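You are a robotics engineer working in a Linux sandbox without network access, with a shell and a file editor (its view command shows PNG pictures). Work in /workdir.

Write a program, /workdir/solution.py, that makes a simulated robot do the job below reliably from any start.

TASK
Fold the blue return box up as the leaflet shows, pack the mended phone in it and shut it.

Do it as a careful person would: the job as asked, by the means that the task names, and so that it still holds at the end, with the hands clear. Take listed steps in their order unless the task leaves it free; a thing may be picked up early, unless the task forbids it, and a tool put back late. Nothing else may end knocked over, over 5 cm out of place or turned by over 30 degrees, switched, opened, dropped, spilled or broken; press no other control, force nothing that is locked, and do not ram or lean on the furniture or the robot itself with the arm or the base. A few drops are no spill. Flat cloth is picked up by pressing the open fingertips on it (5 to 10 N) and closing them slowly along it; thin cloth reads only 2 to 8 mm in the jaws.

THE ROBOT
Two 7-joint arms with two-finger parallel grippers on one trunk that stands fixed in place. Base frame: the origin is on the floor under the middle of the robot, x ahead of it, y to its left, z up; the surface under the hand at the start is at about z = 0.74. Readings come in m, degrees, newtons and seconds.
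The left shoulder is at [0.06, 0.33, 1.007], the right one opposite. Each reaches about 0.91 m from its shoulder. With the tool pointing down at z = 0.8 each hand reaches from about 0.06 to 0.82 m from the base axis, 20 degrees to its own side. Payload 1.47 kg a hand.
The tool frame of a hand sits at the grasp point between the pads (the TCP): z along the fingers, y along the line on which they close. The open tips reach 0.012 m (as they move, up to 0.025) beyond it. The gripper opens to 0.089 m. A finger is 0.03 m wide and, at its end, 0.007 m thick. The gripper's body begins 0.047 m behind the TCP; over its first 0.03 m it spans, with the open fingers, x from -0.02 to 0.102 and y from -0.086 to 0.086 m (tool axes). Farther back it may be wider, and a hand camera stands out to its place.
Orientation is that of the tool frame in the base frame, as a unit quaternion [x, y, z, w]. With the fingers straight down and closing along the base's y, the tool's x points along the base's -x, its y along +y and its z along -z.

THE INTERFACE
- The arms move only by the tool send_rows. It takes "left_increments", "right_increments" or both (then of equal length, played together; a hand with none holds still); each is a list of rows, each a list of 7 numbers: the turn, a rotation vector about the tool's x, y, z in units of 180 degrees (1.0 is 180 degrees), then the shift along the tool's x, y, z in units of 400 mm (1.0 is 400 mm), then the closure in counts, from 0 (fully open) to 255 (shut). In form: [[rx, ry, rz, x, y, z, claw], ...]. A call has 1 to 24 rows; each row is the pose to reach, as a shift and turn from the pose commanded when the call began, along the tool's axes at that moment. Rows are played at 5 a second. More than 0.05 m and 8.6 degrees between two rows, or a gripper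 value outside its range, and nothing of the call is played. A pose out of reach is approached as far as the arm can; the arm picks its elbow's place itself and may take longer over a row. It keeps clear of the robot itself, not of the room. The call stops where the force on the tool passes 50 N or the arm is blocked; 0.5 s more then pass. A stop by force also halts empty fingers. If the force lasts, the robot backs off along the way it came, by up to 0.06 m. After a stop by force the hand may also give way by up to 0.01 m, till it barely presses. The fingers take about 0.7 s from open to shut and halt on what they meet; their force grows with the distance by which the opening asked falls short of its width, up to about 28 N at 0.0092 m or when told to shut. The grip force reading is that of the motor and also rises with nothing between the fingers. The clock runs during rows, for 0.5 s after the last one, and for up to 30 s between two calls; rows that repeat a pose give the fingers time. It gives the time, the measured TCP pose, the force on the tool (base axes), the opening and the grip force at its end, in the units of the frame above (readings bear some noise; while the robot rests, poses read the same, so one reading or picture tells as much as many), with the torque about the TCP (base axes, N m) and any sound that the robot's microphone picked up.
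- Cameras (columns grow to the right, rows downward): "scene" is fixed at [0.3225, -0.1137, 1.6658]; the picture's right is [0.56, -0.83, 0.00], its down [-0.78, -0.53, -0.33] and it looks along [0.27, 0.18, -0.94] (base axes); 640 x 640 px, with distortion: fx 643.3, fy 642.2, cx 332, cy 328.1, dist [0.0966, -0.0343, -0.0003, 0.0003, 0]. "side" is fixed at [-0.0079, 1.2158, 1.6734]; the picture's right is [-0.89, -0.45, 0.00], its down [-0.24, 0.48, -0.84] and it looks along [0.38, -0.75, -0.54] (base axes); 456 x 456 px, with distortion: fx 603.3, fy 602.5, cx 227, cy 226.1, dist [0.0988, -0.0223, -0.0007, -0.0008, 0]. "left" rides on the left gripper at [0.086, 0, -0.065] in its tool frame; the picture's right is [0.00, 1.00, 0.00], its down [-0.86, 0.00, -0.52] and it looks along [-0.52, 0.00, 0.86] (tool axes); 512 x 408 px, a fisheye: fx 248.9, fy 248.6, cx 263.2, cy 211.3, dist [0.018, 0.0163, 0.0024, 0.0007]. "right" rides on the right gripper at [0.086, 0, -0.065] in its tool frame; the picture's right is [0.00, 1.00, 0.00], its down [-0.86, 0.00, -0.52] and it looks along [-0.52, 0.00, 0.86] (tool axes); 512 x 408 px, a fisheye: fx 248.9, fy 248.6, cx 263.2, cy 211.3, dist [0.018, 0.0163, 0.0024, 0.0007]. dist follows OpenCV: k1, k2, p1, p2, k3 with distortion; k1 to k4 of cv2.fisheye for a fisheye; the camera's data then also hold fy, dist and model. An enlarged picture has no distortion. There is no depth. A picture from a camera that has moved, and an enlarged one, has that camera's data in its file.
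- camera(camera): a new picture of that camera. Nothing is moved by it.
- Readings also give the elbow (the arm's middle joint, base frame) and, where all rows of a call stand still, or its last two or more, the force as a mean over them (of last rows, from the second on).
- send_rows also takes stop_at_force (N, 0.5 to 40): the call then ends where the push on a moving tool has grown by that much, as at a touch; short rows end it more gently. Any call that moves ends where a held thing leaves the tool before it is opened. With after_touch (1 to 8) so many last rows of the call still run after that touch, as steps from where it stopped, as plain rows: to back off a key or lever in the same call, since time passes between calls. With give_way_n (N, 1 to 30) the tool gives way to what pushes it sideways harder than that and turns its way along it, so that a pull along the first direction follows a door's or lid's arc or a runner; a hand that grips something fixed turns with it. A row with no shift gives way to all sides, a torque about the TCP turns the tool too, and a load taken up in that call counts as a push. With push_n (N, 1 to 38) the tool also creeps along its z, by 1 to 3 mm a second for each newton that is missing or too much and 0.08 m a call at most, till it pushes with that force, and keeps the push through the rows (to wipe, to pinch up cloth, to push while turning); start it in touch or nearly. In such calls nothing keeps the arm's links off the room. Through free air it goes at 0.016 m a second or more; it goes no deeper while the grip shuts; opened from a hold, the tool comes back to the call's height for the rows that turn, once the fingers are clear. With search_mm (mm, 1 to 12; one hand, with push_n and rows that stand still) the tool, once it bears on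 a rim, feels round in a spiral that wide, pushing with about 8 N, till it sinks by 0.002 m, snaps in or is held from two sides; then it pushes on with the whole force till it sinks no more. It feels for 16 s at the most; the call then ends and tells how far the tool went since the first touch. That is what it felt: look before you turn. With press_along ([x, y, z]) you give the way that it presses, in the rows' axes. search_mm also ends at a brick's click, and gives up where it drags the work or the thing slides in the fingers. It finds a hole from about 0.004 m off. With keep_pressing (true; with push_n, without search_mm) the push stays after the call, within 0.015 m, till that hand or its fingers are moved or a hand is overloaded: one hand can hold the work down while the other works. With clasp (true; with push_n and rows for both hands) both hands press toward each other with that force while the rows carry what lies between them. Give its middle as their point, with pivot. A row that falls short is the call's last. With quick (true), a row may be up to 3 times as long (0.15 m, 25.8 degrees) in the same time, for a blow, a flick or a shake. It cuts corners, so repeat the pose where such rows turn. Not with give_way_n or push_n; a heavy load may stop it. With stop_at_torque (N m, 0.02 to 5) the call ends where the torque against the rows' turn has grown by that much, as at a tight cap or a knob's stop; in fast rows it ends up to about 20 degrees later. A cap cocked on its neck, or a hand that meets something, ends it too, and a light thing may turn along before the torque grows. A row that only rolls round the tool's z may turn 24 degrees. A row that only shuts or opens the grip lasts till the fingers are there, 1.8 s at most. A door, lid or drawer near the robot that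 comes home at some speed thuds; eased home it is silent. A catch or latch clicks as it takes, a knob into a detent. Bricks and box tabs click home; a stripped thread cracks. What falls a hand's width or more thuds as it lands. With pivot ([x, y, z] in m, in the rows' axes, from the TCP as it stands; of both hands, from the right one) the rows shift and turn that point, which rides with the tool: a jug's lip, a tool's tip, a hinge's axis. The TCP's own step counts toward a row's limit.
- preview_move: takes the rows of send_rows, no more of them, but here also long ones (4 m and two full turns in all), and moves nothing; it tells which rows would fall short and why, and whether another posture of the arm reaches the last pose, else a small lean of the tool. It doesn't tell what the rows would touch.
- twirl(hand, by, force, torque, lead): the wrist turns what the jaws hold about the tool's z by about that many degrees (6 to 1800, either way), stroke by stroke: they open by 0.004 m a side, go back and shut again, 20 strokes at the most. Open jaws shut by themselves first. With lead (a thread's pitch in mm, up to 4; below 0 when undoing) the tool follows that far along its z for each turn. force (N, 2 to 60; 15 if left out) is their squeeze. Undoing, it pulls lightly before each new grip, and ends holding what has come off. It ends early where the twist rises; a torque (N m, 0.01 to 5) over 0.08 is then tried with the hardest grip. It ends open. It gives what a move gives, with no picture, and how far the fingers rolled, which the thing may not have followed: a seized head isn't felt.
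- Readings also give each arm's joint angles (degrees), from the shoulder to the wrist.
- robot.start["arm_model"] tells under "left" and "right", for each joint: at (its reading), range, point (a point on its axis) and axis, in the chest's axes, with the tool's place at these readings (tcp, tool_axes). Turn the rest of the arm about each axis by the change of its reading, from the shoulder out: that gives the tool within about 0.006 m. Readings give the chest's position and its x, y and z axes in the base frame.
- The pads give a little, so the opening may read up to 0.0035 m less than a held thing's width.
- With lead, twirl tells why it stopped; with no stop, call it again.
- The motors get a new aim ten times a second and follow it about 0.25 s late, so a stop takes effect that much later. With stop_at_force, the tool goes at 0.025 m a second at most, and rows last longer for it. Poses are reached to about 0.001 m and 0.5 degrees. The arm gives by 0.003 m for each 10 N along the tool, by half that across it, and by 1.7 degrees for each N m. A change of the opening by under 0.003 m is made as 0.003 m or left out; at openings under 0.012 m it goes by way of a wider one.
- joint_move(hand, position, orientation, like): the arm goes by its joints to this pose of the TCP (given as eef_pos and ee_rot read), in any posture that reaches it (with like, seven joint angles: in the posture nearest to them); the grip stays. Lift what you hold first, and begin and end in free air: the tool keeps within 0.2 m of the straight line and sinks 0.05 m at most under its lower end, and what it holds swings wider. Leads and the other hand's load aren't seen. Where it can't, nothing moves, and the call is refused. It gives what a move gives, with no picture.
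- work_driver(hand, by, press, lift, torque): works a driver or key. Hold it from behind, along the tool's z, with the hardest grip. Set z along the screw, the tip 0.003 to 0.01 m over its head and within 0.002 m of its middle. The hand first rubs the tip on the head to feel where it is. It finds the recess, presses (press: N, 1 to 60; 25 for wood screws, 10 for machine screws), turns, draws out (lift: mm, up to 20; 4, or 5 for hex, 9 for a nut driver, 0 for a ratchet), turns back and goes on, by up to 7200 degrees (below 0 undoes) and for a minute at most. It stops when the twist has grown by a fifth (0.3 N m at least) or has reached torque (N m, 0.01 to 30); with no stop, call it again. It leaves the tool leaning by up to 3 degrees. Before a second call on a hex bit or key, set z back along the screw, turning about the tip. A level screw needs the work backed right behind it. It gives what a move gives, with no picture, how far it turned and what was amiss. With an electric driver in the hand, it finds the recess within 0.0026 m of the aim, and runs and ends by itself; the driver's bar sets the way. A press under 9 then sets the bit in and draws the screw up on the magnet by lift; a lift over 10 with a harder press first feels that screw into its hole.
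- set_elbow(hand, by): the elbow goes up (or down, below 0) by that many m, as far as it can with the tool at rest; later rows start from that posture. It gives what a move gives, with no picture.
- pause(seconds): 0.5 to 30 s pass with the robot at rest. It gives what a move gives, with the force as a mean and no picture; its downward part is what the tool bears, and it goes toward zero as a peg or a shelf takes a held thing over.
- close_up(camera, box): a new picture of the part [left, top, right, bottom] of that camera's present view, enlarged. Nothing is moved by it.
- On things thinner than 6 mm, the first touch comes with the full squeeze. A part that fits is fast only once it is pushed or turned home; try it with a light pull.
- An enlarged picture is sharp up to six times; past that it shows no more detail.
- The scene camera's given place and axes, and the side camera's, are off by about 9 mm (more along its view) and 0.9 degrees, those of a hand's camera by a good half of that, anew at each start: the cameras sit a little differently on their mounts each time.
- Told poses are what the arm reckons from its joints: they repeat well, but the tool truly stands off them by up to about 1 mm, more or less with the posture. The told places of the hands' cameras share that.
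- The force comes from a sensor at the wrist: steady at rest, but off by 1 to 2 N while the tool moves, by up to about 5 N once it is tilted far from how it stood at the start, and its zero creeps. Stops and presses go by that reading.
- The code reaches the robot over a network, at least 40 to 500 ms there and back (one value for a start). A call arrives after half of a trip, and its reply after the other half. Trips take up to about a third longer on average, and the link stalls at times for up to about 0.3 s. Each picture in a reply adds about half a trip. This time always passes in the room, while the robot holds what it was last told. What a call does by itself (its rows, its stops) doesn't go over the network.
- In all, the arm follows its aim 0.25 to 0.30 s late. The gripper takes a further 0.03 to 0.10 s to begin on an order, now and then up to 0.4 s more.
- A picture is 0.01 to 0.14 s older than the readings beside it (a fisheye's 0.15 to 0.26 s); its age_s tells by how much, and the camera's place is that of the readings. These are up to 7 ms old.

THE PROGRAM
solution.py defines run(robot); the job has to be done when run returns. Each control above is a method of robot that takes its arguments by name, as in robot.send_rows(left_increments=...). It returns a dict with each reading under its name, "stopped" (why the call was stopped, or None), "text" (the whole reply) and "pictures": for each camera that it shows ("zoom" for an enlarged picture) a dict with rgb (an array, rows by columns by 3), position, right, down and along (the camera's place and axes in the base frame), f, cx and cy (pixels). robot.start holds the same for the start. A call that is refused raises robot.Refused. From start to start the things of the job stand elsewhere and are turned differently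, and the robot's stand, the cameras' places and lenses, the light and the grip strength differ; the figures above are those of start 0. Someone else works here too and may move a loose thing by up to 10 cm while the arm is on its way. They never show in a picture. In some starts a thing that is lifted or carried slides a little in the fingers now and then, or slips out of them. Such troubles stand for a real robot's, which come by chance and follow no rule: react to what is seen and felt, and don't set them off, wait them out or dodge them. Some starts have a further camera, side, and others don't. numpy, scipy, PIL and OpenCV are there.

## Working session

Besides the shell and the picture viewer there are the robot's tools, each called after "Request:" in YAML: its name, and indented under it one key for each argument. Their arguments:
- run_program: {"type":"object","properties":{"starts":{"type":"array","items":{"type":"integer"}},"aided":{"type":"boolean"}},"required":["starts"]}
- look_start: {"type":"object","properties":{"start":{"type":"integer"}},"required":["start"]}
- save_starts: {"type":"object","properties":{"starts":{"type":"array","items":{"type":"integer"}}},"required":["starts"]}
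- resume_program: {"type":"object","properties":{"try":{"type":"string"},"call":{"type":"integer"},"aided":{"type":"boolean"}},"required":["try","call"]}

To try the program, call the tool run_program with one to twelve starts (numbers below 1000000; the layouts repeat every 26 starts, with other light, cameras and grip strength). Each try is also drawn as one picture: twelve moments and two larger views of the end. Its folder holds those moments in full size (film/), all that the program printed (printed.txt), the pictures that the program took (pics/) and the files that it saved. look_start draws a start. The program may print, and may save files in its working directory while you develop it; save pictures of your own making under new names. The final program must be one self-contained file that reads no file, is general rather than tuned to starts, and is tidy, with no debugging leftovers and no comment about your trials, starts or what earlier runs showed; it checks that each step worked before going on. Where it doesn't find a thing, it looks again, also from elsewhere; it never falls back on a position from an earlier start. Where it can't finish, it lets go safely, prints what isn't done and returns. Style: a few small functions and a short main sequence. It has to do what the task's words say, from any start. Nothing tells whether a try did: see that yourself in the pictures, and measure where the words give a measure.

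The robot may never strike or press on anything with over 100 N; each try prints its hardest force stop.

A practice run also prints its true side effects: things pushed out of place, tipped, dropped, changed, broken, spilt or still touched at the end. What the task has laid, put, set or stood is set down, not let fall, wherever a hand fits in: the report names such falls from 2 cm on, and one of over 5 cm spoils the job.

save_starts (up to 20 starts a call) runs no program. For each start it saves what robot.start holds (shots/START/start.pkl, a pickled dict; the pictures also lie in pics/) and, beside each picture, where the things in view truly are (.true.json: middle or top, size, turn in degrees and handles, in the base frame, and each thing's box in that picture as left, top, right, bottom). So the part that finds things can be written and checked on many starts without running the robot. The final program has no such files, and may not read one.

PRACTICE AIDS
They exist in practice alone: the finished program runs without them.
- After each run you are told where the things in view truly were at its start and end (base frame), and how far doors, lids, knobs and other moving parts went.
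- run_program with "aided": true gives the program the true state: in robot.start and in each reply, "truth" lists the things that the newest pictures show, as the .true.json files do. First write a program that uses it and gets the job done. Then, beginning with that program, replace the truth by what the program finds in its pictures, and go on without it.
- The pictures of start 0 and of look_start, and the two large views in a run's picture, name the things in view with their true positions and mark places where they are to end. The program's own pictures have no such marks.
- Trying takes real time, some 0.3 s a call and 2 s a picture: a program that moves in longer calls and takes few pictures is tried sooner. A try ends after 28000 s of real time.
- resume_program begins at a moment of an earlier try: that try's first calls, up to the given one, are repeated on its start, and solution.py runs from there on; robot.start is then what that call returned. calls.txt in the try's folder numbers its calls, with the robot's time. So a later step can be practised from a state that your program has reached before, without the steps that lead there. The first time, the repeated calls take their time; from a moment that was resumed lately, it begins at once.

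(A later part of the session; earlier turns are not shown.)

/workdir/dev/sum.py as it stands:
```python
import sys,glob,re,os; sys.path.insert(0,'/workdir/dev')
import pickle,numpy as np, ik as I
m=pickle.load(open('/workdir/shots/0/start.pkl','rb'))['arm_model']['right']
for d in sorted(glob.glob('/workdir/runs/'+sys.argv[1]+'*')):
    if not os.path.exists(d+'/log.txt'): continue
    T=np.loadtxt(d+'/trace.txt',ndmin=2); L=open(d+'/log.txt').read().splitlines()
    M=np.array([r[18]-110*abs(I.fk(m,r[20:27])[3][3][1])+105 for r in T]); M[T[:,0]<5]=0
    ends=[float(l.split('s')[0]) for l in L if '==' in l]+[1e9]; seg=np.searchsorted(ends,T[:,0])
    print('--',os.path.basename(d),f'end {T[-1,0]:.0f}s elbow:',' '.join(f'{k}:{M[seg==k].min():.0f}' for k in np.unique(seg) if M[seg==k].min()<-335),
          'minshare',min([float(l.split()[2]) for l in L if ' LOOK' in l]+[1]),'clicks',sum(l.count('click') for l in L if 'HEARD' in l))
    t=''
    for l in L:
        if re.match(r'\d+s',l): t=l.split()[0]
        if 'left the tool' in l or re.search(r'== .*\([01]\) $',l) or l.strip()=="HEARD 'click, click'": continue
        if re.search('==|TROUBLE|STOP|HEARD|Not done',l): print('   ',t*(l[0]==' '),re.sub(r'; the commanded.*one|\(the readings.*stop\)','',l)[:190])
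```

Request:
run_program:
  starts: [42,43,45,46,47,49,50,51]
  aided: true

```text
start 42: the program ran to its end; ended at 763 s after 462 calls; force stops 0; side effects: none; picture: runs/096_start42/film.png
truly, at the start (base frame, m): blue return box middle [0.511, -0.056, 0.741], turned -39.0 degrees; mended phone middle [0.599, -0.306, 0.748], turned -75.0 degrees; blue return box inside top [0.514, -0.053, 0.743], turned -39.0 degrees; blue return box left back ear middle [0.467, 0.08, 0.741], turned to 0.0 degrees (shut 90.0, open 0.0); blue return box left outer wall middle [0.416, 0.02, 0.741], turned to -0.0 degrees (shut 90.0, open 0.0); blue return box left wall top middle [0.394, 0.037, 0.741], turned to 0.0 degrees (shut 90.0, open 0.0); blue return box left inner wall middle [0.373, 0.054, 0.741], turned to 0.0 degrees (shut 90.0, open 0.0); blue return box left lid wing middle [0.53, 0.135, 0.741], turned to 0.0 degrees (shut 90.0, open 0.0); blue return box back wall middle [0.562, 0.007, 0.741], turned to -0.0 degrees (shut 90.0, open 0.0); blue return box left front ear middle [0.369, -0.044, 0.741], turned to -0.0 degrees (shut 90.0, open 0.0); blue return box right front ear middle [0.556, -0.193, 0.741], turned to -0.0 degrees (shut 90.0, open 0.0); blue return box lid middle [0.611, 0.068, 0.741], turned to -0.0 degrees (shut 90.0, open 0.0); blue return box front wall middle [0.462, -0.119, 0.741], turned to 0.0 degrees (shut 90.0, open 0.0); blue return box tuck flap middle [0.658, 0.127, 0.741], turned to -0.0 degrees (shut 90.0, open 0.0); blue return box right outer wall middle [0.607, -0.133, 0.741], turned to 0.0 degrees (shut 90.0, open 0.0); blue return box right wall top middle [0.629, -0.15, 0.741], turned to 0.0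 degrees (shut 90.0, open 0.0)
truly, at the end (base frame, m): blue return box middle [0.502, 0.015, 0.741], turned 2.0 degrees; mended phone middle [0.506, 0.023, 0.751], turned -87.0 degrees; blue return box inside top [0.502, 0.019, 0.743], turned 2.0 degrees; blue return box back wall middle [0.501, 0.071, 0.766], turned to 91.3 degrees (shut 90.0, open 0.0); blue return box left back ear middle [0.406, 0.044, 0.764], turned to 89.5 degrees (shut 90.0, open 0.0); blue return box front wall middle [0.504, -0.041, 0.765], turned to 89.2 degrees (shut 90.0, open 0.0); blue return box left wall top middle [0.407, 0.012, 0.79], turned to 88.4 degrees (shut 90.0, open 0.0); blue return box lid middle [0.502, 0.016, 0.787], turned to 91.1 degrees (shut 90.0, open 0.0); blue return box tuck flap middle [0.504, -0.038, 0.764], turned to 88.3 degrees (shut 90.0, open 0.0); blue return box left front ear middle [0.408, -0.02, 0.765], turned to 89.5 degrees (shut 90.0, open 0.0); blue return box left lid wing middle [0.415, 0.012, 0.77], turned to 88.6 degrees (shut 90.0, open 0.0); blue return box left inner wall middle [0.411, 0.012, 0.766], turned to 90.8 degrees (shut 90.0, open 0.0); blue return box left outer wall middle [0.404, 0.012, 0.766], turned to 89.4 degrees (shut 90.0, open 0.0); blue return box right back ear middle [0.596, 0.05, 0.764], turned to 89.5 degrees (shut 90.0, open 0.0); blue return box right wall top middle [0.598, 0.018, 0.79], turned to 90.5 degrees (shut 90.0, open 0.0); blue return box right lid wing middle [0.59, 0.018, 0.77], turned to 88.6 degrees (shut 90.0, open 0.0)
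truly, parts that move: blue return box left back ear turns from 90 (shut) to 0 (open) degrees: 0 at the start, -4.5 to 148.1 on the way, 89.5 at the end; blue return box left outer wall turns from 90 (shut) to 0 (open) degrees: -0 at the start, -0 to 90.6 on the way, 89.4 at the end; blue return box left wall top turns from 90 (shut) to 0 (open) degrees: 0 at the start, 0 to 98.8 on the way, 88.4 at the end; blue return box left inner wall turns from 90 (shut) to 0 (open) degrees: 0 at the start, 0 to 109.8 on the way, 90.8 at the end; blue return box left lid wing turns from 90 (shut) to 0 (open) degrees: 0 at the start, 0 to 147.2 on the way, 88.6 at the end; blue return box back wall turns from 90 (shut) to 0 (open) degrees: -0 at the start, -0.1 to 136.7 on the way, 91.3 at the end; blue return box left front ear turns from 90 (shut) to 0 (open) degrees: -0 at the start, -49.5 to 143.5 on the way, 89.5 at the end; blue return box right front ear turns from 90 (shut) to 0 (open) degrees: -0 at the start, -49.5 to 142.2 on the way, 89.5 at the end
The box is folded and shut, with the phone in it.

start 43: the program ran to its end; ended at 764 s after 468 calls; force stops 0; side effects: none; picture: runs/096_start43/film.png
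truly, at the start (base frame, m): blue return box middle [0.548, 0.087, 0.741], turned -11.0 degrees; mended phone middle [0.434, -0.169, 0.748], turned -131.0 degrees; blue return box inside top [0.549, 0.091, 0.743], turned -11.0 degrees; blue return box left lid wing middle [0.475, 0.265, 0.741], turned to 0.0 degrees (shut 90.0, open 0.0); blue return box left back ear middle [0.445, 0.187, 0.741], turned to 0.0 degrees (shut 90.0, open 0.0); blue return box lid middle [0.577, 0.244, 0.741], turned to -0.0 degrees (shut 90.0, open 0.0); blue return box left front ear middle [0.416, 0.031, 0.741], turned to -0.0 degrees (shut 90.0, open 0.0); blue return box front wall middle [0.533, 0.008, 0.741], turned to 0.0 degrees (shut 90.0, open 0.0); blue return box back wall middle [0.563, 0.166, 0.741], turned to -0.0 degrees (shut 90.0, open 0.0); blue return box tuck flap middle [0.591, 0.318, 0.741], turned to -0.0 degrees (shut 90.0, open 0.0); blue return box left outer wall middle [0.428, 0.11, 0.741], turned to 0.0 degrees (shut 90.0, open 0.0); blue return box left wall top middle [0.401, 0.115, 0.741], turned to 0.0 degrees (shut 90.0, open 0.0); blue return box left inner wall middle [0.374, 0.12, 0.741], turned to 0.0 degrees (shut 90.0, open 0.0); blue return box right front ear middle [0.651, -0.013, 0.741], turned to -0.0 degrees (shut 90.0, open 0.0); blue return box right lid wing middle [0.68, 0.226, 0.741], turned to 0.0 degrees (shut 90.0, open 0.0); blue return box right back ear middle [0.68, 0.143, 0.741], turned to 0.0 degrees (shut 90.0, open 0.0)
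truly, at the end (base frame, m): blue return box middle [0.503, 0.007, 0.741], turned 0.0 degrees; mended phone middle [0.508, 0.008, 0.751], turned -90.0 degrees; blue return box inside top [0.503, 0.011, 0.743], turned 0.0 degrees; blue return box back wall middle [0.503, 0.063, 0.766], turned to 91.2 degrees (shut 90.0, open 0.0); blue return box front wall middle [0.502, -0.05, 0.765], turned to 89.3 degrees (shut 90.0, open 0.0); blue return box tuck flap middle [0.503, -0.047, 0.764], turned to 88.2 degrees (shut 90.0, open 0.0); blue return box left back ear middle [0.408, 0.039, 0.764], turned to 89.5 degrees (shut 90.0, open 0.0); blue return box left wall top middle [0.408, 0.008, 0.79], turned to 87.2 degrees (shut 90.0, open 0.0); blue return box lid middle [0.503, 0.008, 0.787], turned to 91.3 degrees (shut 90.0, open 0.0); blue return box left front ear middle [0.407, -0.025, 0.765], turned to 89.5 degrees (shut 90.0, open 0.0); blue return box left lid wing middle [0.415, 0.007, 0.77], turned to 88.6 degrees (shut 90.0, open 0.0); blue return box left inner wall middle [0.411, 0.008, 0.766], turned to 91.9 degrees (shut 90.0, open 0.0); blue return box left outer wall middle [0.404, 0.008, 0.766], turned to 89.4 degrees (shut 90.0, open 0.0); blue return box right back ear middle [0.598, 0.038, 0.764], turned to 89.5 degrees (shut 90.0, open 0.0); blue return box right wall top middle [0.598, 0.006, 0.789], turned to 92.8 degrees (shut 90.0, open 0.0); blue return box right front ear middle [0.598, -0.026, 0.765], turned to 89.5 degrees (shut 90.0, open 0.0)
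truly, parts that move: blue return box left lid wing turns from 90 (shut) to 0 (open) degrees: 0 at the start, 0 to 146.3 on the way, 88.6 at the end; blue return box left back ear turns from 90 (shut) to 0 (open) degrees: 0 at the start, -5.7 to 147.2 on the way, 89.5 at the end; blue return box lid turns from 90 (shut) to 0 (open) degrees: -0 at the start, -65.3 to 91.3 on the way, 91.3 at the end; blue return box left front ear turns from 90 (shut) to 0 (open) degrees: -0 at the start, -28.2 to 143.5 on the way, 89.5 at the end; blue return box front wall turns from 90 (shut) to 0 (open) degrees: 0 at the start, -0.5 to 146.9 on the way, 89.3 at the end; blue return box back wall turns from 90 (shut) to 0 (open) degrees: -0 at the start, -0 to 137.3 on the way, 91.2 at the end; blue return box tuck flap turns from 90 (shut) to 0 (open) degrees: -0 at the start, -0.7 to 110.9 on the way, 88.2 at the end; blue return box left outer wall turns from 90 (shut) to 0 (open) degrees: 0 at the start, 0 to 90.8 on the way, 89.4 at the end
The box is folded and shut, with the phone in it.

start 45: the program ran to its end; ended at 930 s after 522 calls; force stops 0; side effects: none; picture: runs/096_start45/film.png
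truly, at the start (base frame, m): blue return box middle [0.439, -0.015, 0.741], turned -131.0 degrees; mended phone middle [0.414, -0.251, 0.748], turned -118.0 degrees; blue return box inside top [0.442, -0.018, 0.743], turned -131.0 degrees; blue return box left front ear middle [0.457, 0.127, 0.741], turned to -0.0 degrees (shut 90.0, open 0.0); blue return box left outer wall middle [0.519, 0.078, 0.741], turned to 0.0 degrees (shut 90.0, open 0.0); blue return box left wall top middle [0.537, 0.099, 0.741], turned to 0.0 degrees (shut 90.0, open 0.0); blue return box front wall middle [0.378, 0.037, 0.741], turned to 0.0 degrees (shut 90.0, open 0.0); blue return box left inner wall middle [0.554, 0.119, 0.741], turned to 0.0 degrees (shut 90.0, open 0.0); blue return box right lid wing middle [0.494, -0.199, 0.741], turned to 0.0 degrees (shut 90.0, open 0.0); blue return box right back ear middle [0.422, -0.157, 0.741], turned to 0.0 degrees (shut 90.0, open 0.0); blue return box left back ear middle [0.577, 0.024, 0.741], turned to 0.0 degrees (shut 90.0, open 0.0); blue return box right inner wall middle [0.324, -0.149, 0.741], turned to 0.0 degrees (shut 90.0, open 0.0); blue return box back wall middle [0.501, -0.067, 0.741], turned to -0.0 degrees (shut 90.0, open 0.0); blue return box right wall top middle [0.342, -0.129, 0.741], turned to 0.0 degrees (shut 90.0, open 0.0); blue return box right outer wall middle [0.36, -0.108, 0.741], turned to 0.0 degrees (shut 90.0, open 0.0); blue return box right front ear middle [0.301, -0.054, 0.741], turned to -0.0 degrees (shut 90.0, open 0.0)
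truly, at the end (base frame, m): blue return box middle [0.488, 0.006, 0.741], turned 0.0 degrees; mended phone middle [0.493, 0.008, 0.751], turned -90.0 degrees; blue return box inside top [0.488, 0.01, 0.743], turned 0.0 degrees; blue return box back wall middle [0.488, 0.062, 0.766], turned to 91.3 degrees (shut 90.0, open 0.0); blue return box front wall middle [0.488, -0.051, 0.765], turned to 89.3 degrees (shut 90.0, open 0.0); blue return box tuck flap middle [0.488, -0.048, 0.764], turned to 88.3 degrees (shut 90.0, open 0.0); blue return box left back ear middle [0.393, 0.038, 0.764], turned to 89.5 degrees (shut 90.0, open 0.0); blue return box lid middle [0.488, 0.007, 0.787], turned to 91.1 degrees (shut 90.0, open 0.0); blue return box left wall top middle [0.393, 0.007, 0.79], turned to 88.7 degrees (shut 90.0, open 0.0); blue return box left front ear middle [0.393, -0.026, 0.765], turned to 89.5 degrees (shut 90.0, open 0.0); blue return box left lid wing middle [0.401, 0.006, 0.77], turned to 88.9 degrees (shut 90.0, open 0.0); blue return box left inner wall middle [0.397, 0.006, 0.766], turned to 90.5 degrees (shut 90.0, open 0.0); blue return box left outer wall middle [0.39, 0.007, 0.766], turned to 89.4 degrees (shut 90.0, open 0.0); blue return box right back ear middle [0.583, 0.037, 0.764], turned to 89.5 degrees (shut 90.0, open 0.0); blue return box right wall top middle [0.583, 0.006, 0.789], turned to 90.9 degrees (shut 90.0, open 0.0); blue return box right front ear middle [0.583, -0.027, 0.765], turned to 89.5 degrees (shut 90.0, open 0.0)
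truly, parts that move: blue return box left front ear turns from 90 (shut) to 0 (open) degrees: -0 at the start, -53.3 to 145.1 on the way, 89.5 at the end; blue return box left outer wall turns from 90 (shut) to 0 (open) degrees: 0 at the start, 0 to 90.6 on the way, 89.4 at the end; blue return box left wall top turns from 90 (shut) to 0 (open) degrees: 0 at the start, 0 to 100 on the way, 88.7 at the end; blue return box front wall turns from 90 (shut) to 0 (open) degrees: 0 at the start, 0 to 152.9 on the way, 89.3 at the end; blue return box left inner wall turns from 90 (shut) to 0 (open) degrees: 0 at the start, 0 to 108.9 on the way, 90.5 at the end; blue return box right lid wing turns from 90 (shut) to 0 (open) degrees: 0 at the start, -0.1 to 142.6 on the way, 88.6 at the end; blue return box right back ear turns from 90 (shut) to 0 (open) degrees: 0 at the start, -4.4 to 142.4 on the way, 89.5 at the end; blue return box left back ear turns from 90 (shut) to 0 (open) degrees: 0 at the start, -4.4 to 146.9 on the way, 89.5 at the end
The box is folded and shut, with the phone in it.

start 46: the program ran to its end; ended at 757 s after 481 calls; force stops 0; side effects: none; picture: runs/096_start46/film.png
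truly, at the start (base frame, m): blue return box middle [0.543, 0.037, 0.741], turned -41.0 degrees; mended phone middle [0.661, -0.206, 0.748], turned -165.0 degrees; blue return box inside top [0.546, 0.04, 0.743], turned -41.0 degrees; blue return box left inner wall middle [0.411, 0.154, 0.741], turned to 0.0 degrees (shut 90.0, open 0.0); blue return box left wall top middle [0.431, 0.136, 0.741], turned to 0.0 degrees (shut 90.0, open 0.0); blue return box left outer wall middle [0.452, 0.118, 0.741], turned to 0.0 degrees (shut 90.0, open 0.0); blue return box left back ear middle [0.506, 0.175, 0.741], turned to 0.0 degrees (shut 90.0, open 0.0); blue return box left front ear middle [0.401, 0.057, 0.741], turned to -0.0 degrees (shut 90.0, open 0.0); blue return box left lid wing middle [0.572, 0.227, 0.741], turned to 0.0 degrees (shut 90.0, open 0.0); blue return box front wall middle [0.49, -0.023, 0.741], turned to 0.0 degrees (shut 90.0, open 0.0); blue return box right front ear middle [0.58, -0.101, 0.741], turned to -0.0 degrees (shut 90.0, open 0.0); blue return box back wall middle [0.597, 0.097, 0.741], turned to -0.0 degrees (shut 90.0, open 0.0); blue return box lid middle [0.649, 0.156, 0.741], turned to -0.0 degrees (shut 90.0, open 0.0); blue return box right outer wall middle [0.635, -0.044, 0.741], turned to 0.0 degrees (shut 90.0, open 0.0); blue return box right wall top middle [0.656, -0.062, 0.741], turned to 0.0 degrees (shut 90.0, open 0.0); blue return box right inner wall middle [0.676, -0.08, 0.741], turned to 0.0 degrees (shut 90.0, open 0.0)
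truly, at the end (base frame, m): blue return box middle [0.504, 0.008, 0.741], turned 0.0 degrees; mended phone middle [0.509, 0.009, 0.751], turned -90.0 degrees; blue return box inside top [0.504, 0.012, 0.743], turned 0.0 degrees; blue return box back wall middle [0.504, 0.064, 0.766], turned to 91.2 degrees (shut 90.0, open 0.0); blue return box front wall middle [0.504, -0.049, 0.765], turned to 89.3 degrees (shut 90.0, open 0.0); blue return box tuck flap middle [0.504, -0.046, 0.764], turned to 88.2 degrees (shut 90.0, open 0.0); blue return box left back ear middle [0.409, 0.039, 0.764], turned to 89.5 degrees (shut 90.0, open 0.0); blue return box left wall top middle [0.409, 0.008, 0.79], turned to 86.8 degrees (shut 90.0, open 0.0); blue return box lid middle [0.504, 0.008, 0.787], turned to 91.2 degrees (shut 90.0, open 0.0); blue return box left front ear middle [0.409, -0.024, 0.765], turned to 89.5 degrees (shut 90.0, open 0.0); blue return box left lid wing middle [0.417, 0.007, 0.77], turned to 88.6 degrees (shut 90.0, open 0.0); blue return box left inner wall middle [0.413, 0.008, 0.766], turned to 92.3 degrees (shut 90.0, open 0.0); blue return box left outer wall middle [0.406, 0.008, 0.766], turned to 89.4 degrees (shut 90.0, open 0.0); blue return box right back ear middle [0.6, 0.039, 0.764], turned to 89.5 degrees (shut 90.0, open 0.0); blue return box right wall top middle [0.6, 0.007, 0.79], turned to 89.2 degrees (shut 90.0, open 0.0); blue return box right front ear middle [0.599, -0.025, 0.765], turned to 89.5 degrees (shut 90.0, open 0.0)
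truly, parts that move: blue return box left inner wall turns from 90 (shut) to 0 (open) degrees: 0 at the start, 0 to 108.5 on the way, 92.3 at the end; blue return box left wall top turns from 90 (shut) to 0 (open) degrees: 0 at the start, 0 to 98.4 on the way, 86.8 at the end; blue return box left outer wall turns from 90 (shut) to 0 (open) degrees: 0 at the start, 0 to 90.6 on the way, 89.4 at the end; blue return box left back ear turns from 90 (shut) to 0 (open) degrees: 0 at the start, -7.4 to 147.5 on the way, 89.5 at the end; blue return box left front ear turns from 90 (shut) to 0 (open) degrees: -0 at the start, -48.7 to 145 on the way, 89.5 at the end; blue return box left lid wing turns from 90 (shut) to 0 (open) degrees: 0 at the start, 0 to 147.6 on the way, 88.6 at the end; blue return box front wall turns from 90 (shut) to 0 (open) degrees: 0 at the start, 0 to 151.6 on the way, 89.3 at the end; blue return box right front ear turns from 90 (shut) to 0 (open) degrees: -0 at the start, -48.7 to 146.5 on the way, 89.5 at the end
The box is folded and shut, with the phone in it.

start 47: the program ran to its end; ended at 840 s after 489 calls; force stops 0; side effects: none; picture: runs/096_start47/film.png
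truly, at the start (base frame, m): blue return box middle [0.535, -0.018, 0.741], turned -117.0 degrees; mended phone middle [0.637, -0.375, 0.748], turned 88.0 degrees; blue return box inside top [0.539, -0.02, 0.743], turned -117.0 degrees; blue return box left front ear middle [0.519, 0.125, 0.741], turned to -0.0 degrees (shut 90.0, open 0.0); blue return box front wall middle [0.464, 0.019, 0.741], turned to 0.0 degrees (shut 90.0, open 0.0); blue return box left outer wall middle [0.591, 0.091, 0.741], turned to 0.0 degrees (shut 90.0, open 0.0); blue return box right inner wall middle [0.454, -0.175, 0.741], turned to 0.0 degrees (shut 90.0, open 0.0); blue return box left wall top middle [0.603, 0.116, 0.741], turned to 0.0 degrees (shut 90.0, open 0.0); blue return box left inner wall middle [0.615, 0.139, 0.741], turned to 0.0 degrees (shut 90.0, open 0.0); blue return box right wall top middle [0.467, -0.151, 0.741], turned to 0.0 degrees (shut 90.0, open 0.0); blue return box right back ear middle [0.551, -0.16, 0.741], turned to 0.0 degrees (shut 90.0, open 0.0); blue return box right outer wall middle [0.479, -0.127, 0.741], turned to 0.0 degrees (shut 90.0, open 0.0); blue return box right front ear middle [0.41, -0.088, 0.741], turned to -0.0 degrees (shut 90.0, open 0.0); blue return box left back ear middle [0.66, 0.052, 0.741], turned to 0.0 degrees (shut 90.0, open 0.0); blue return box right lid wing middle [0.631, -0.184, 0.741], turned to 0.0 degrees (shut 90.0, open 0.0); blue return box back wall middle [0.607, -0.055, 0.741], turned to -0.0 degrees (shut 90.0, open 0.0)
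truly, at the end (base frame, m): blue return box middle [0.5, 0.003, 0.741], turned 0.0 degrees; mended phone middle [0.503, 0.006, 0.751], turned 90.0 degrees; blue return box inside top [0.5, 0.007, 0.743], turned 0.0 degrees; blue return box back wall middle [0.5, 0.059, 0.766], turned to 91.2 degrees (shut 90.0, open 0.0); blue return box front wall middle [0.5, -0.054, 0.765], turned to 89.3 degrees (shut 90.0, open 0.0); blue return box tuck flap middle [0.5, -0.051, 0.764], turned to 88.2 degrees (shut 90.0, open 0.0); blue return box left back ear middle [0.405, 0.035, 0.764], turned to 89.5 degrees (shut 90.0, open 0.0); blue return box left wall top middle [0.405, 0.003, 0.79], turned to 87.8 degrees (shut 90.0, open 0.0); blue return box left front ear middle [0.405, -0.029, 0.765], turned to 89.5 degrees (shut 90.0, open 0.0); blue return box lid middle [0.5, 0.004, 0.787], turned to 91.2 degrees (shut 90.0, open 0.0); blue return box left lid wing middle [0.413, 0.003, 0.77], turned to 88.6 degrees (shut 90.0, open 0.0); blue return box left inner wall middle [0.409, 0.003, 0.766], turned to 91.4 degrees (shut 90.0, open 0.0); blue return box left outer wall middle [0.402, 0.003, 0.766], turned to 89.4 degrees (shut 90.0, open 0.0); blue return box right back ear middle [0.595, 0.035, 0.764], turned to 89.5 degrees (shut 90.0, open 0.0); blue return box right wall top middle [0.595, 0.003, 0.789], turned to 91.4 degrees (shut 90.0, open 0.0); blue return box right lid wing middle [0.588, 0.003, 0.77], turned to 88.6 degrees (shut 90.0, open 0.0)
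truly, parts that move: blue return box left front ear turns from 90 (shut) to 0 (open) degrees: -0 at the start, -46.4 to 143.7 on the way, 89.5 at the end; blue return box front wall turns from 90 (shut) to 0 (open) degrees: 0 at the start, 0 to 151 on the way, 89.3 at the end; blue return box left outer wall turns from 90 (shut) to 0 (open) degrees: 0 at the start, 0 to 90.8 on the way, 89.4 at the end; blue return box right inner wall turns from 90 (shut) to 0 (open) degrees: 0 at the start, 0 to 109.4 on the way, 87.7 at the end; blue return box left wall top turns from 90 (shut) to 0 (open) degrees: 0 at the start, 0 to 98.5 on the way, 87.8 at the end; blue return box left inner wall turns from 90 (shut) to 0 (open) degrees: 0 at the start, 0 to 110 on the way, 91.4 at the end; blue return box right wall top turns from 90 (shut) to 0 (open) degrees: 0 at the start, 0 to 99 on the way, 91.4 at the end; blue return box right back ear turns from 90 (shut) to 0 (open) degrees: 0 at the start, -6.9 to 145.1 on the way, 89.5 at the end
The box is folded and shut, with the phone in it.

start 49: the program ran to its end; ended at 815 s after 495 calls; force stops 0; side effects: none; picture: runs/096_start49/film.png
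truly, at the start (base frame, m): blue return box middle [0.554, 0.026, 0.741], turned -71.0 degrees; mended phone middle [0.696, -0.208, 0.748], turned -135.0 degrees; blue return box inside top [0.558, 0.027, 0.743], turned -71.0 degrees; blue return box left inner wall middle [0.497, 0.193, 0.741], turned to 0.0 degrees (shut 90.0, open 0.0); blue return box left front ear middle [0.44, 0.113, 0.741], turned to -0.0 degrees (shut 90.0, open 0.0); blue return box left wall top middle [0.505, 0.167, 0.741], turned to 0.0 degrees (shut 90.0, open 0.0); blue return box left outer wall middle [0.514, 0.141, 0.741], turned to 0.0 degrees (shut 90.0, open 0.0); blue return box right front ear middle [0.518, -0.113, 0.741], turned to -0.0 degrees (shut 90.0, open 0.0); blue return box left back ear middle [0.59, 0.164, 0.741], turned to 0.0 degrees (shut 90.0, open 0.0); blue return box front wall middle [0.478, -0.001, 0.741], turned to 0.0 degrees (shut 90.0, open 0.0); blue return box right wall top middle [0.603, -0.116, 0.741], turned to 0.0 degrees (shut 90.0, open 0.0); blue return box right outer wall middle [0.594, -0.09, 0.741], turned to 0.0 degrees (shut 90.0, open 0.0); blue return box right inner wall middle [0.612, -0.141, 0.741], turned to 0.0 degrees (shut 90.0, open 0.0); blue return box back wall middle [0.63, 0.052, 0.741], turned to -0.0 degrees (shut 90.0, open 0.0); blue return box left lid wing middle [0.673, 0.177, 0.741], turned to 0.0 degrees (shut 90.0, open 0.0); blue return box right back ear middle [0.668, -0.061, 0.741], turned to 0.0 degrees (shut 90.0, open 0.0)
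truly, at the end (base frame, m): blue return box middle [0.518, 0.009, 0.741], turned 0.0 degrees; mended phone middle [0.522, 0.015, 0.751], turned -90.0 degrees; blue return box inside top [0.518, 0.013, 0.743], turned 0.0 degrees; blue return box back wall middle [0.518, 0.065, 0.766], turned to 91.1 degrees (shut 90.0, open 0.0); blue return box left back ear middle [0.423, 0.04, 0.764], turned to 89.5 degrees (shut 90.0, open 0.0); blue return box front wall middle [0.518, -0.048, 0.765], turned to 89.4 degrees (shut 90.0, open 0.0); blue return box left wall top middle [0.423, 0.009, 0.79], turned to 84.9 degrees (shut 90.0, open 0.0); blue return box tuck flap middle [0.519, -0.045, 0.764], turned to 88.2 degrees (shut 90.0, open 0.0); blue return box left front ear middle [0.423, -0.023, 0.765], turned to 89.5 degrees (shut 90.0, open 0.0); blue return box lid middle [0.518, 0.009, 0.787], turned to 91.3 degrees (shut 90.0, open 0.0); blue return box left lid wing middle [0.431, 0.008, 0.77], turned to 88.6 degrees (shut 90.0, open 0.0); blue return box left inner wall middle [0.427, 0.009, 0.767], turned to 94.2 degrees (shut 90.0, open 0.0); blue return box left outer wall middle [0.42, 0.009, 0.766], turned to 89.4 degrees (shut 90.0, open 0.0); blue return box right back ear middle [0.614, 0.04, 0.764], turned to 89.5 degrees (shut 90.0, open 0.0); blue return box right wall top middle [0.614, 0.009, 0.789], turned to 92.9 degrees (shut 90.0, open 0.0); blue return box right front ear middle [0.613, -0.023, 0.765], turned to 89.5 degrees (shut 90.0, open 0.0)
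truly, parts that move: blue return box left inner wall turns from 90 (shut) to 0 (open) degrees: 0 at the start, 0 to 109.8 on the way, 94.2 at the end; blue return box left front ear turns from 90 (shut) to 0 (open) degrees: -0 at the start, -48 to 144.3 on the way, 89.5 at the end; blue return box left wall top turns from 90 (shut) to 0 (open) degrees: 0 at the start, 0 to 98.5 on the way, 84.9 at the end; blue return box left outer wall turns from 90 (shut) to 0 (open) degrees: 0 at the start, 0 to 90.6 on the way, 89.4 at the end; blue return box right front ear turns from 90 (shut) to 0 (open) degrees: -0 at the start, -48 to 146.6 on the way, 89.5 at the end; blue return box left back ear turns from 90 (shut) to 0 (open) degrees: 0 at the start, -5.9 to 148.3 on the way, 89.5 at the end; blue return box front wall turns from 90 (shut) to 0 (open) degrees: 0 at the start, 0 to 151.4 on the way, 89.4 at the end; blue return box right wall top turns from 90 (shut) to 0 (open) degrees: 0 at the start, 0 to 99 on the way, 92.9 at the end
The box is folded and shut, with the phone in it.

start 50: the program ran to its end; ended at 881 s after 487 calls; force stops 0; side effects: none; picture: runs/096_start50/film.png
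truly, at the start (base frame, m): blue return box middle [0.528, 0.017, 0.741], turned -8.0 degrees; mended phone middle [0.418, -0.157, 0.748], turned 157.0 degrees; blue return box inside top [0.528, 0.021, 0.743], turned -8.0 degrees; blue return box left front ear middle [0.398, -0.044, 0.741], turned to -0.0 degrees (shut 90.0, open 0.0); blue return box left back ear middle [0.421, 0.112, 0.741], turned to 0.0 degrees (shut 90.0, open 0.0); blue return box left lid wing middle [0.448, 0.191, 0.741], turned to 0.0 degrees (shut 90.0, open 0.0); blue return box back wall middle [0.539, 0.097, 0.741], turned to -0.0 degrees (shut 90.0, open 0.0); blue return box left outer wall middle [0.406, 0.034, 0.741], turned to -0.0 degrees (shut 90.0, open 0.0); blue return box left wall top middle [0.379, 0.038, 0.741], turned to 0.0 degrees (shut 90.0, open 0.0); blue return box lid middle [0.551, 0.175, 0.741], turned to -0.0 degrees (shut 90.0, open 0.0); blue return box front wall middle [0.516, -0.063, 0.741], turned to 0.0 degrees (shut 90.0, open 0.0); blue return box left inner wall middle [0.353, 0.042, 0.741], turned to 0.0 degrees (shut 90.0, open 0.0); blue return box tuck flap middle [0.562, 0.249, 0.741], turned to -0.0 degrees (shut 90.0, open 0.0); blue return box right lid wing middle [0.654, 0.161, 0.741], turned to 0.0 degrees (shut 90.0, open 0.0); blue return box right back ear middle [0.657, 0.078, 0.741], turned to 0.0 degrees (shut 90.0, open 0.0); blue return box right outer wall middle [0.649, -0.001, 0.741], turned to 0.0 degrees (shut 90.0, open 0.0)
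truly, at the end (base frame, m): blue return box middle [0.505, 0.012, 0.741], turned 0.0 degrees; mended phone middle [0.507, 0.018, 0.751], turned 91.0 degrees; blue return box inside top [0.505, 0.016, 0.743], turned 0.0 degrees; blue return box back wall middle [0.504, 0.068, 0.766], turned to 91.2 degrees (shut 90.0, open 0.0); blue return box left back ear middle [0.409, 0.043, 0.764], turned to 89.5 degrees (shut 90.0, open 0.0); blue return box front wall middle [0.505, -0.045, 0.765], turned to 89.3 degrees (shut 90.0, open 0.0); blue return box left wall top middle [0.409, 0.011, 0.79], turned to 87.9 degrees (shut 90.0, open 0.0); blue return box tuck flap middle [0.505, -0.042, 0.764], turned to 88.2 degrees (shut 90.0, open 0.0); blue return box lid middle [0.505, 0.012, 0.787], turned to 91.3 degrees (shut 90.0, open 0.0); blue return box left front ear middle [0.41, -0.021, 0.765], turned to 89.5 degrees (shut 90.0, open 0.0); blue return box left lid wing middle [0.417, 0.011, 0.77], turned to 88.6 degrees (shut 90.0, open 0.0); blue return box left inner wall middle [0.413, 0.011, 0.766], turned to 91.2 degrees (shut 90.0, open 0.0); blue return box left outer wall middle [0.406, 0.011, 0.766], turned to 89.4 degrees (shut 90.0, open 0.0); blue return box right back ear middle [0.6, 0.044, 0.764], turned to 89.5 degrees (shut 90.0, open 0.0); blue return box right wall top middle [0.6, 0.012, 0.789], turned to 92.7 degrees (shut 90.0, open 0.0); blue return box right lid wing middle [0.592, 0.012, 0.77], turned to 88.6 degrees (shut 90.0, open 0.0)
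truly, parts that move: blue return box left front ear turns from 90 (shut) to 0 (open) degrees: -0 at the start, -46.2 to 143.8 on the way, 89.5 at the end; blue return box left back ear turns from 90 (shut) to 0 (open) degrees: 0 at the start, -6.5 to 143.1 on the way, 89.5 at the end; blue return box left lid wing turns from 90 (shut) to 0 (open) degrees: 0 at the start, 0 to 144.4 on the way, 88.6 at the end; blue return box back wall turns from 90 (shut) to 0 (open) degrees: -0 at the start, -0 to 137.7 on the way, 91.2 at the end; blue return box left outer wall turns from 90 (shut) to 0 (open) degrees: -0 at the start, -0 to 90.6 on the way, 89.4 at the end; blue return box left wall top turns from 90 (shut) to 0 (open) degrees: 0 at the start, 0 to 98.7 on the way, 87.9 at the end; blue return box lid turns from 90 (shut) to 0 (open) degrees: -0 at the start, -66.8 to 91.3 on the way, 91.3 at the end; blue return box front wall turns from 90 (shut) to 0 (open) degrees: 0 at the start, 0 to 150.9 on the way, 89.3 at the end
The box is folded and shut, with the phone in it.

start 51: the program ran to its end; ended at 955 s after 465 calls; force stops 0; side effects: none; picture: runs/096_start51/film.png
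truly, at the start (base frame, m): blue return box middle [0.57, -0.019, 0.741], turned -18.0 degrees; mended phone middle [0.674, -0.218, 0.748], turned 122.0 degrees; blue return box inside top [0.571, -0.015, 0.743], turned -18.0 degrees; blue return box left back ear middle [0.481, 0.094, 0.741], turned to 0.0 degrees (shut 90.0, open 0.0); blue return box left lid wing middle [0.521, 0.167, 0.741], turned to 0.0 degrees (shut 90.0, open 0.0); blue return box left inner wall middle [0.402, 0.037, 0.741], turned to 0.0 degrees (shut 90.0, open 0.0); blue return box left wall top middle [0.428, 0.028, 0.741], turned to 0.0 degrees (shut 90.0, open 0.0); blue return box left outer wall middle [0.454, 0.02, 0.741], turned to -0.0 degrees (shut 90.0, open 0.0); blue return box lid middle [0.62, 0.133, 0.741], turned to -0.0 degrees (shut 90.0, open 0.0); blue return box back wall middle [0.595, 0.058, 0.741], turned to -0.0 degrees (shut 90.0, open 0.0); blue return box tuck flap middle [0.644, 0.204, 0.741], turned to -0.0 degrees (shut 90.0, open 0.0); blue return box left front ear middle [0.432, -0.057, 0.741], turned to -0.0 degrees (shut 90.0, open 0.0); blue return box front wall middle [0.545, -0.095, 0.741], turned to 0.0 degrees (shut 90.0, open 0.0); blue return box right lid wing middle [0.719, 0.102, 0.741], turned to 0.0 degrees (shut 90.0, open 0.0); blue return box right back ear middle [0.708, 0.02, 0.741], turned to 0.0 degrees (shut 90.0, open 0.0); narrow plug middle [0.555, 0.468, 0.744], turned -90.0 degrees
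truly, at the end (base frame, m): blue return box middle [0.504, 0.005, 0.741], turned 1.0 degrees; mended phone middle [0.509, 0.006, 0.751], turned 91.0 degrees; blue return box inside top [0.504, 0.009, 0.743], turned 1.0 degrees; blue return box back wall middle [0.503, 0.061, 0.766], turned to 91.2 degrees (shut 90.0, open 0.0); blue return box front wall middle [0.505, -0.052, 0.765], turned to 89.3 degrees (shut 90.0, open 0.0); blue return box tuck flap middle [0.505, -0.049, 0.764], turned to 88.3 degrees (shut 90.0, open 0.0); blue return box left back ear middle [0.409, 0.036, 0.764], turned to 89.5 degrees (shut 90.0, open 0.0); blue return box left wall top middle [0.409, 0.004, 0.79], turned to 82.8 degrees (shut 90.0, open 0.0); blue return box left front ear middle [0.409, -0.028, 0.765], turned to 89.5 degrees (shut 90.0, open 0.0); blue return box lid middle [0.504, 0.006, 0.787], turned to 91.2 degrees (shut 90.0, open 0.0); blue return box left lid wing middle [0.417, 0.004, 0.77], turned to 88.7 degrees (shut 90.0, open 0.0); blue return box left inner wall middle [0.413, 0.004, 0.767], turned to 96.3 degrees (shut 90.0, open 0.0); blue return box left outer wall middle [0.405, 0.004, 0.766], turned to 89.4 degrees (shut 90.0, open 0.0); blue return box right back ear middle [0.599, 0.038, 0.764], turned to 89.5 degrees (shut 90.0, open 0.0); blue return box right wall top middle [0.599, 0.006, 0.789], turned to 92.1 degrees (shut 90.0, open 0.0); blue return box right front ear middle [0.599, -0.026, 0.765], turned to 89.5 degrees (shut 90.0, open 0.0)
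truly, parts that move: blue return box left back ear turns from 90 (shut) to 0 (open) degrees: 0 at the start, -7.9 to 144.8 on the way, 89.5 at the end; blue return box left lid wing turns from 90 (shut) to 0 (open) degrees: 0 at the start, 0 to 144 on the way, 88.7 at the end; blue return box left inner wall turns from 90 (shut) to 0 (open) degrees: 0 at the start, 0 to 100.4 on the way, 96.3 at the end; blue return box left wall top turns from 90 (shut) to 0 (open) degrees: 0 at the start, 0 to 98.4 on the way, 82.8 at the end; blue return box left outer wall turns from 90 (shut) to 0 (open) degrees: -0 at the start, -0.3 to 91.1 on the way, 89.4 at the end; blue return box lid turns from 90 (shut) to 0 (open) degrees: -0 at the start, -65 to 91.2 on the way, 91.2 at the end; blue return box back wall turns from 90 (shut) to 0 (open) degrees: -0 at the start, -0 to 138.3 on the way, 91.2 at the end; blue return box tuck flap turns from 90 (shut) to 0 (open) degrees: -0 at the start, -0.9 to 114.4 on the way, 88.3 at the end
The box is folded and shut, with the phone in it.
```

```bash
cd /workdir && python3 dev/sum.py 096; grep -h "tucked\|shut s" runs/096*/log.txt | cut -c1-90
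```

```text
-- 096_start42 end 763s elbow: 0:-336 6:-344 7:-344 11:-339 12:-339 13:-336 minshare 0.49 clicks 4
     56s == CALIB11 [511,-57,-38]  | err (0.2,-0.5,0.8)  lay [539.  -21.1]
-- 096_start43 end 764s elbow: 1:-344 6:-344 7:-344 11:-337 12:-337 minshare 0.45 clicks 4
     58s == CALIB11 [549,88,-10]  | err (0.6,0.6,0.6)  lay [556.7 131.9]
-- 096_start45 end 929s elbow: 6:-345 7:-345 11:-338 12:-338 minshare 0.53 clicks 4
     64s == CALIB11 [441,-15,-131]  | err (2.4,0.4,0.3)  lay [475.5 -43.9]
-- 096_start46 end 757s elbow: 0:-336 1:-350 6:-344 7:-344 11:-338 12:-337 minshare 0.54 clicks 4
     55s == CALIB11 [545,36,-42]  | err (2.3,-0.6,-0.6)  lay [575.2  70.1]
-- 096_start47 end 839s elbow: 6:-344 7:-344 11:-337 12:-357 minshare 0.52 clicks 4
     60s == CALIB11 [535,-18,-117]  | err (0.3,-0.1,-0.2)  lay [575.3 -38.6]
    419s   STOP stopped in row 5 (right hand): the held thing left the too
-- 096_start49 end 815s elbow: 1:-341 6:-345 7:-345 11:-336 12:-336 minshare 0.48 clicks 4
     57s == CALIB11 [555,26,-71]  | err (1.1,0.0,0.1)  lay [597.7  40.8]
-- 096_start50 end 879s elbow: 6:-345 7:-345 11:-337 12:-336 minshare 0.52 clicks 4
     66s == CALIB11 [529,17,-8]  | err (0.8,-0.2,-0.2)  lay [535.3  61.3]
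    88s   STOP stopped in row 7 (right hand): the held thing left the too
     90s TROUBLE the phone slipped out of the fingers [528,17,-8] 
     126s == moving the phone out of the way (2) 
-- 096_start51 end 952s elbow: 0:-337 6:-344 7:-344 11:-338 12:-338 minshare 0.5 clicks 4
     75s == CALIB11 [571,-20,-18]  | err (1.0,-0.8,0.1)  lay [584.8  23. ]
    479s   STOP stopped in row 7 (right hand): the held thing left the too
    902s   STOP stopped in row 7 (right hand): the held thing left the too
734s tucked s=50.7 z=60.1 w=38 F=(1.4,-0.8,4.0) [503,17,1] fw=90 bw=92 l=75 tf=101 lfe=90 
755s shut s=15.4 z=71.1 w=50 F=(-0.1,0.3,0.1) [502,15,2] fw=89 bw=91 l=91 tf=88 lfe=90 lbe
736s tucked s=51.7 z=58.5 w=36 F=(-0.4,-1.6,3.6) [503,9,-1] fw=90 bw=92 l=77 tf=99 lfe=90 
757s shut s=19.0 z=69.9 w=50 F=(-0.7,-0.1,0.1) [503,7,0] fw=89 bw=91 l=91 tf=88 lfe=90 lbe
899s tucked s=51.3 z=59.3 w=38 F=(0.5,-0.3,3.9) [488,7,-1] fw=90 bw=92 l=75 tf=100 lfe=90 
921s shut s=15.6 z=70.4 w=50 F=(-0.3,0.8,0.1) [488,6,0] fw=89 bw=91 l=91 tf=88 lfe=90 lbe=
728s tucked s=50.6 z=58.9 w=35 F=(-0.4,-0.4,3.6) [504,11,-1] fw=89 bw=92 l=77 tf=99 lfe=90
750s shut s=20.2 z=70.0 w=50 F=(-0.2,0.3,0.3) [504,8,0] fw=89 bw=91 l=91 tf=88 lfe=90 lbe=
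810s tucked s=51.0 z=59.6 w=36 F=(0.2,0.5,3.6) [501,5,0] fw=90 bw=92 l=76 tf=100 lfe=90 lb
832s shut s=18.9 z=69.2 w=50 F=(0.7,0.3,-0.4) [500,3,0] fw=89 bw=91 l=91 tf=88 lfe=90 lbe=
785s tucked s=51.2 z=60.6 w=36 F=(0.7,1.1,3.7) [518,10,0] fw=90 bw=92 l=75 tf=100 lfe=90 l
807s shut s=18.0 z=71.3 w=50 F=(0.0,0.6,-0.3) [518,9,0] fw=89 bw=91 l=91 tf=88 lfe=90 lbe=
849s tucked s=51.2 z=59.1 w=36 F=(-1.7,0.5,2.5) [505,14,0] fw=90 bw=92 l=77 tf=100 lfe=90 
871s shut s=19.4 z=69.9 w=50 F=(-0.1,0.6,0.1) [505,12,0] fw=89 bw=91 l=91 tf=88 lfe=90 lbe
920s tucked s=51.2 z=58.4 w=36 F=(-0.0,-0.5,0.9) [504,7,0] fw=90 bw=92 l=77 tf=100 lfe=90 
943s shut s=18.6 z=70.2 w=50 F=(0.1,-0.7,0.3) [504,5,1] fw=89 bw=91 l=91 tf=88 lfe=90 lbe=
```

```bash
cd /workdir && for d in runs/08[148]* runs/096*; do echo -n "$(basename $d): "; grep "PHONE" $d/log.txt | sed 's/.*PHONE[0-9]* \[ *\([-0-9]*\)[.0-9]* *\([-0-9]*\).*| err.*/(\1,\2)/' | tr '\n' ' '; echo; done; sed -n '/8[0-9]s/,/126s/p' runs/096_start50/log.txt | cut -c1-140 | head -14; grep -B2 -A3 "902s\|STOP" runs/096_start51/log.txt | cut -c1-120 | tail -8
```

```text
081_start0: (595,-207) (595,-207) (591,-203) (542,-297) (542,-296) (542,-295) (538,-295) (527,3) 
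081_start13: (635,-235) (636,-234) (629,-235) (524,-294) (524,-293) (524,-293) (519,-292) (506,4) 
081_start7: (625,-201) (625,-201) (621,-201) (545,-296) (545,-297) (545,-297) (541,-295) (530,4) 
084_start27: (728,-214) (728,-214) (721,-213) (553,-295) (553,-295) (553,-295) (547,-294) (533,5) 
084_start29: (669,-274) (669,-274) (664,-269) (567,-297) (567,-297) (567,-297) (562,-295) (551,8) 
084_start30: (628,-249) (627,-248) (623,-246) (526,-295) (526,-295) (526,-295) (520,-294) (508,-1) 
084_start32: (562,-243) (562,-243) (557,-240) (472,-298) (473,-297) (472,-298) (469,-296) (511,5) 
084_start34: 
084_start35: (601,-204) (601,-204) (598,-201) (507,-297) (508,-297) (507,-297) (502,-295) (508,0) 
088_start34: (490,-203) (490,-203) (486,-202) (524,-296) (524,-297) (524,-297) (520,-295) (506,2) 
088_start36: (529,-158) (529,-158) (525,-162) (502,-295) (502,-295) (502,-295) (496,-294) (508,9) 
088_start37: (446,-247) (445,-247) (446,-249) (428,-296) (429,-298) (427,-296) (424,-295) (478,8) 
088_start38: (467,-256) (467,-256) (464,-253) (514,-295) (514,-295) (514,-295) (508,-295) (511,9) 
088_start40: (639,-261) (639,-261) (632,-263) (567,-298) (566,-298) (568,-298) (614,-225) (609,-223) (556,14) 
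088_start41: (674,-274) (674,-274) (731,-241) (728,-242) (584,-298) (585,-298) (584,-298) (580,-293) (567,1) 
096_start42: (586,-310) (585,-310) (586,-310) (595,-306) (595,-307) (508,15) 
096_start43: (434,-168) (434,-168) (431,-166) (526,-294) (526,-294) (526,-295) (520,-293) (510,3) 
096_start45: (416,-254) (416,-254) (412,-250) (446,-296) (447,-296) (447,-296) (443,-295) (496,6) 
096_start46: (661,-195) (661,-195) (661,-204) (524,-295) (524,-295) (524,-295) (519,-293) (511,8) 
096_start47: (646,-380) (650,-380) (643,-380) (633,-375) (633,-375) (506,7) 
096_start49: (699,-210) (699,-210) (694,-205) (541,-295) (539,-295) (541,-295) (535,-294) (521,8) 
096_start50: (418,-159) (418,-159) (417,-159) (476,-242) (476,-242) (473,-243) (506,-295) (507,-295) (506,-295) (502,-295) (508,15) 
096_start51: (677,-220) (677,-220) (671,-220) (526,-296) (527,-296) (526,-296) (521,-296) (510,6) 
88s phone 50.0 s=-0.6 z=17.6 w=50 F=(0.0,-0.3,-1.1) [528,17,-8] 
  STOP stopped in row 7 (right hand): the held thing left the too
90s TROUBLE the phone slipped out of the fingers [528,17,-8] 
96s PHONE14 [ 476.3 -242.5] 29 | err [ 1.3 -0.5] -0
100s PHONE15 [ 476.2 -242.5] 28 | err [ 1.2 -0.5] -1
105s PHONE16 [ 473.2 -243.8] 29 | err [-1.8 -1.8] -0
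114s phone 50.0 s=-0.5 z=16.5 w=50 F=(-0.1,-0.2,-1.1) [528,17,-8] 
117s set down s=0.0 z=4.0 w=50 F=(-0.1,-0.5,1.2) [528,17,-8] 
126s PHONE17 [ 506.5 -295.8] 0 | err [ 1.5 -0.8] 0
182s hold s=82.2 z=2.7 w=0 F=(0.1,-0.9,19.9) [479,5,-3] 
188s table -1.0 s=112.0 z=0.6 w=45 F=(0.6,-1.4,3.4) [479,5,-3] 
190s edge 101.5 s=103.9 z=0.6 w=46 F=(3.5,-0.7,3.3) [479,5,-3] 
192s edge 99.1 s=104.1 z=0.6 w=47 F=(7.2,-0.5,3.9) [479,5,-3] 
197s lifted s=57.2 z=113.2 w=47 F=(8.6,-1.7,5.8) [479,6,-3] tilt=42 fw=6 bw=42
--
889s lid s=29.0 z=127.5 w=0 F=(9.3,0.2,5.5) [507,3,0] fw=88 bw=92 l=17 tf=40 lfe=90 lbe=90 low=90 lwt=83 liw=96 llw=86 r
900s lid up s=90.7 z=35.4 w=0 F=(0.5,0.3,0.7) [505,5,0] fw=90 bw=91 l=4 tf=48 lfe=90 lbe=90 low=90 lwt=83 liw=96 llw=86 
902s LOOK48 0.51 [506,5,1] fw=90 bw=89 l=8 tf=43 lfe=85 lbe=85 low=88 lwt=90 liw=90 llw=87 rfe=90 rbe=90 row=90 rwt=90 r
  STOP stopped in row 7 (right hand): the held thing left the too
920s tucked s=51.2 z=58.4 w=36 F=(-0.0,-0.5,0.9) [504,7,0] fw=90 bw=92 l=77 tf=100 lfe=90 lbe=90 low=90 lwt=83 liw=96 ll
925s press s=17.3 z=48.0 w=51 F=(0.3,0.1,3.8) [504,5,1] fw=89 bw=91 l=91 tf=88 lfe=90 lbe=90 low=89 lwt=83 liw=96 llw=89
943s shut s=18.6 z=70.2 w=50 F=(0.1,-0.7,0.3) [504,5,1] fw=89 bw=91 l=91 tf=88 lfe=90 lbe=90 low=89 lwt=83 liw=96 llw=89
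```

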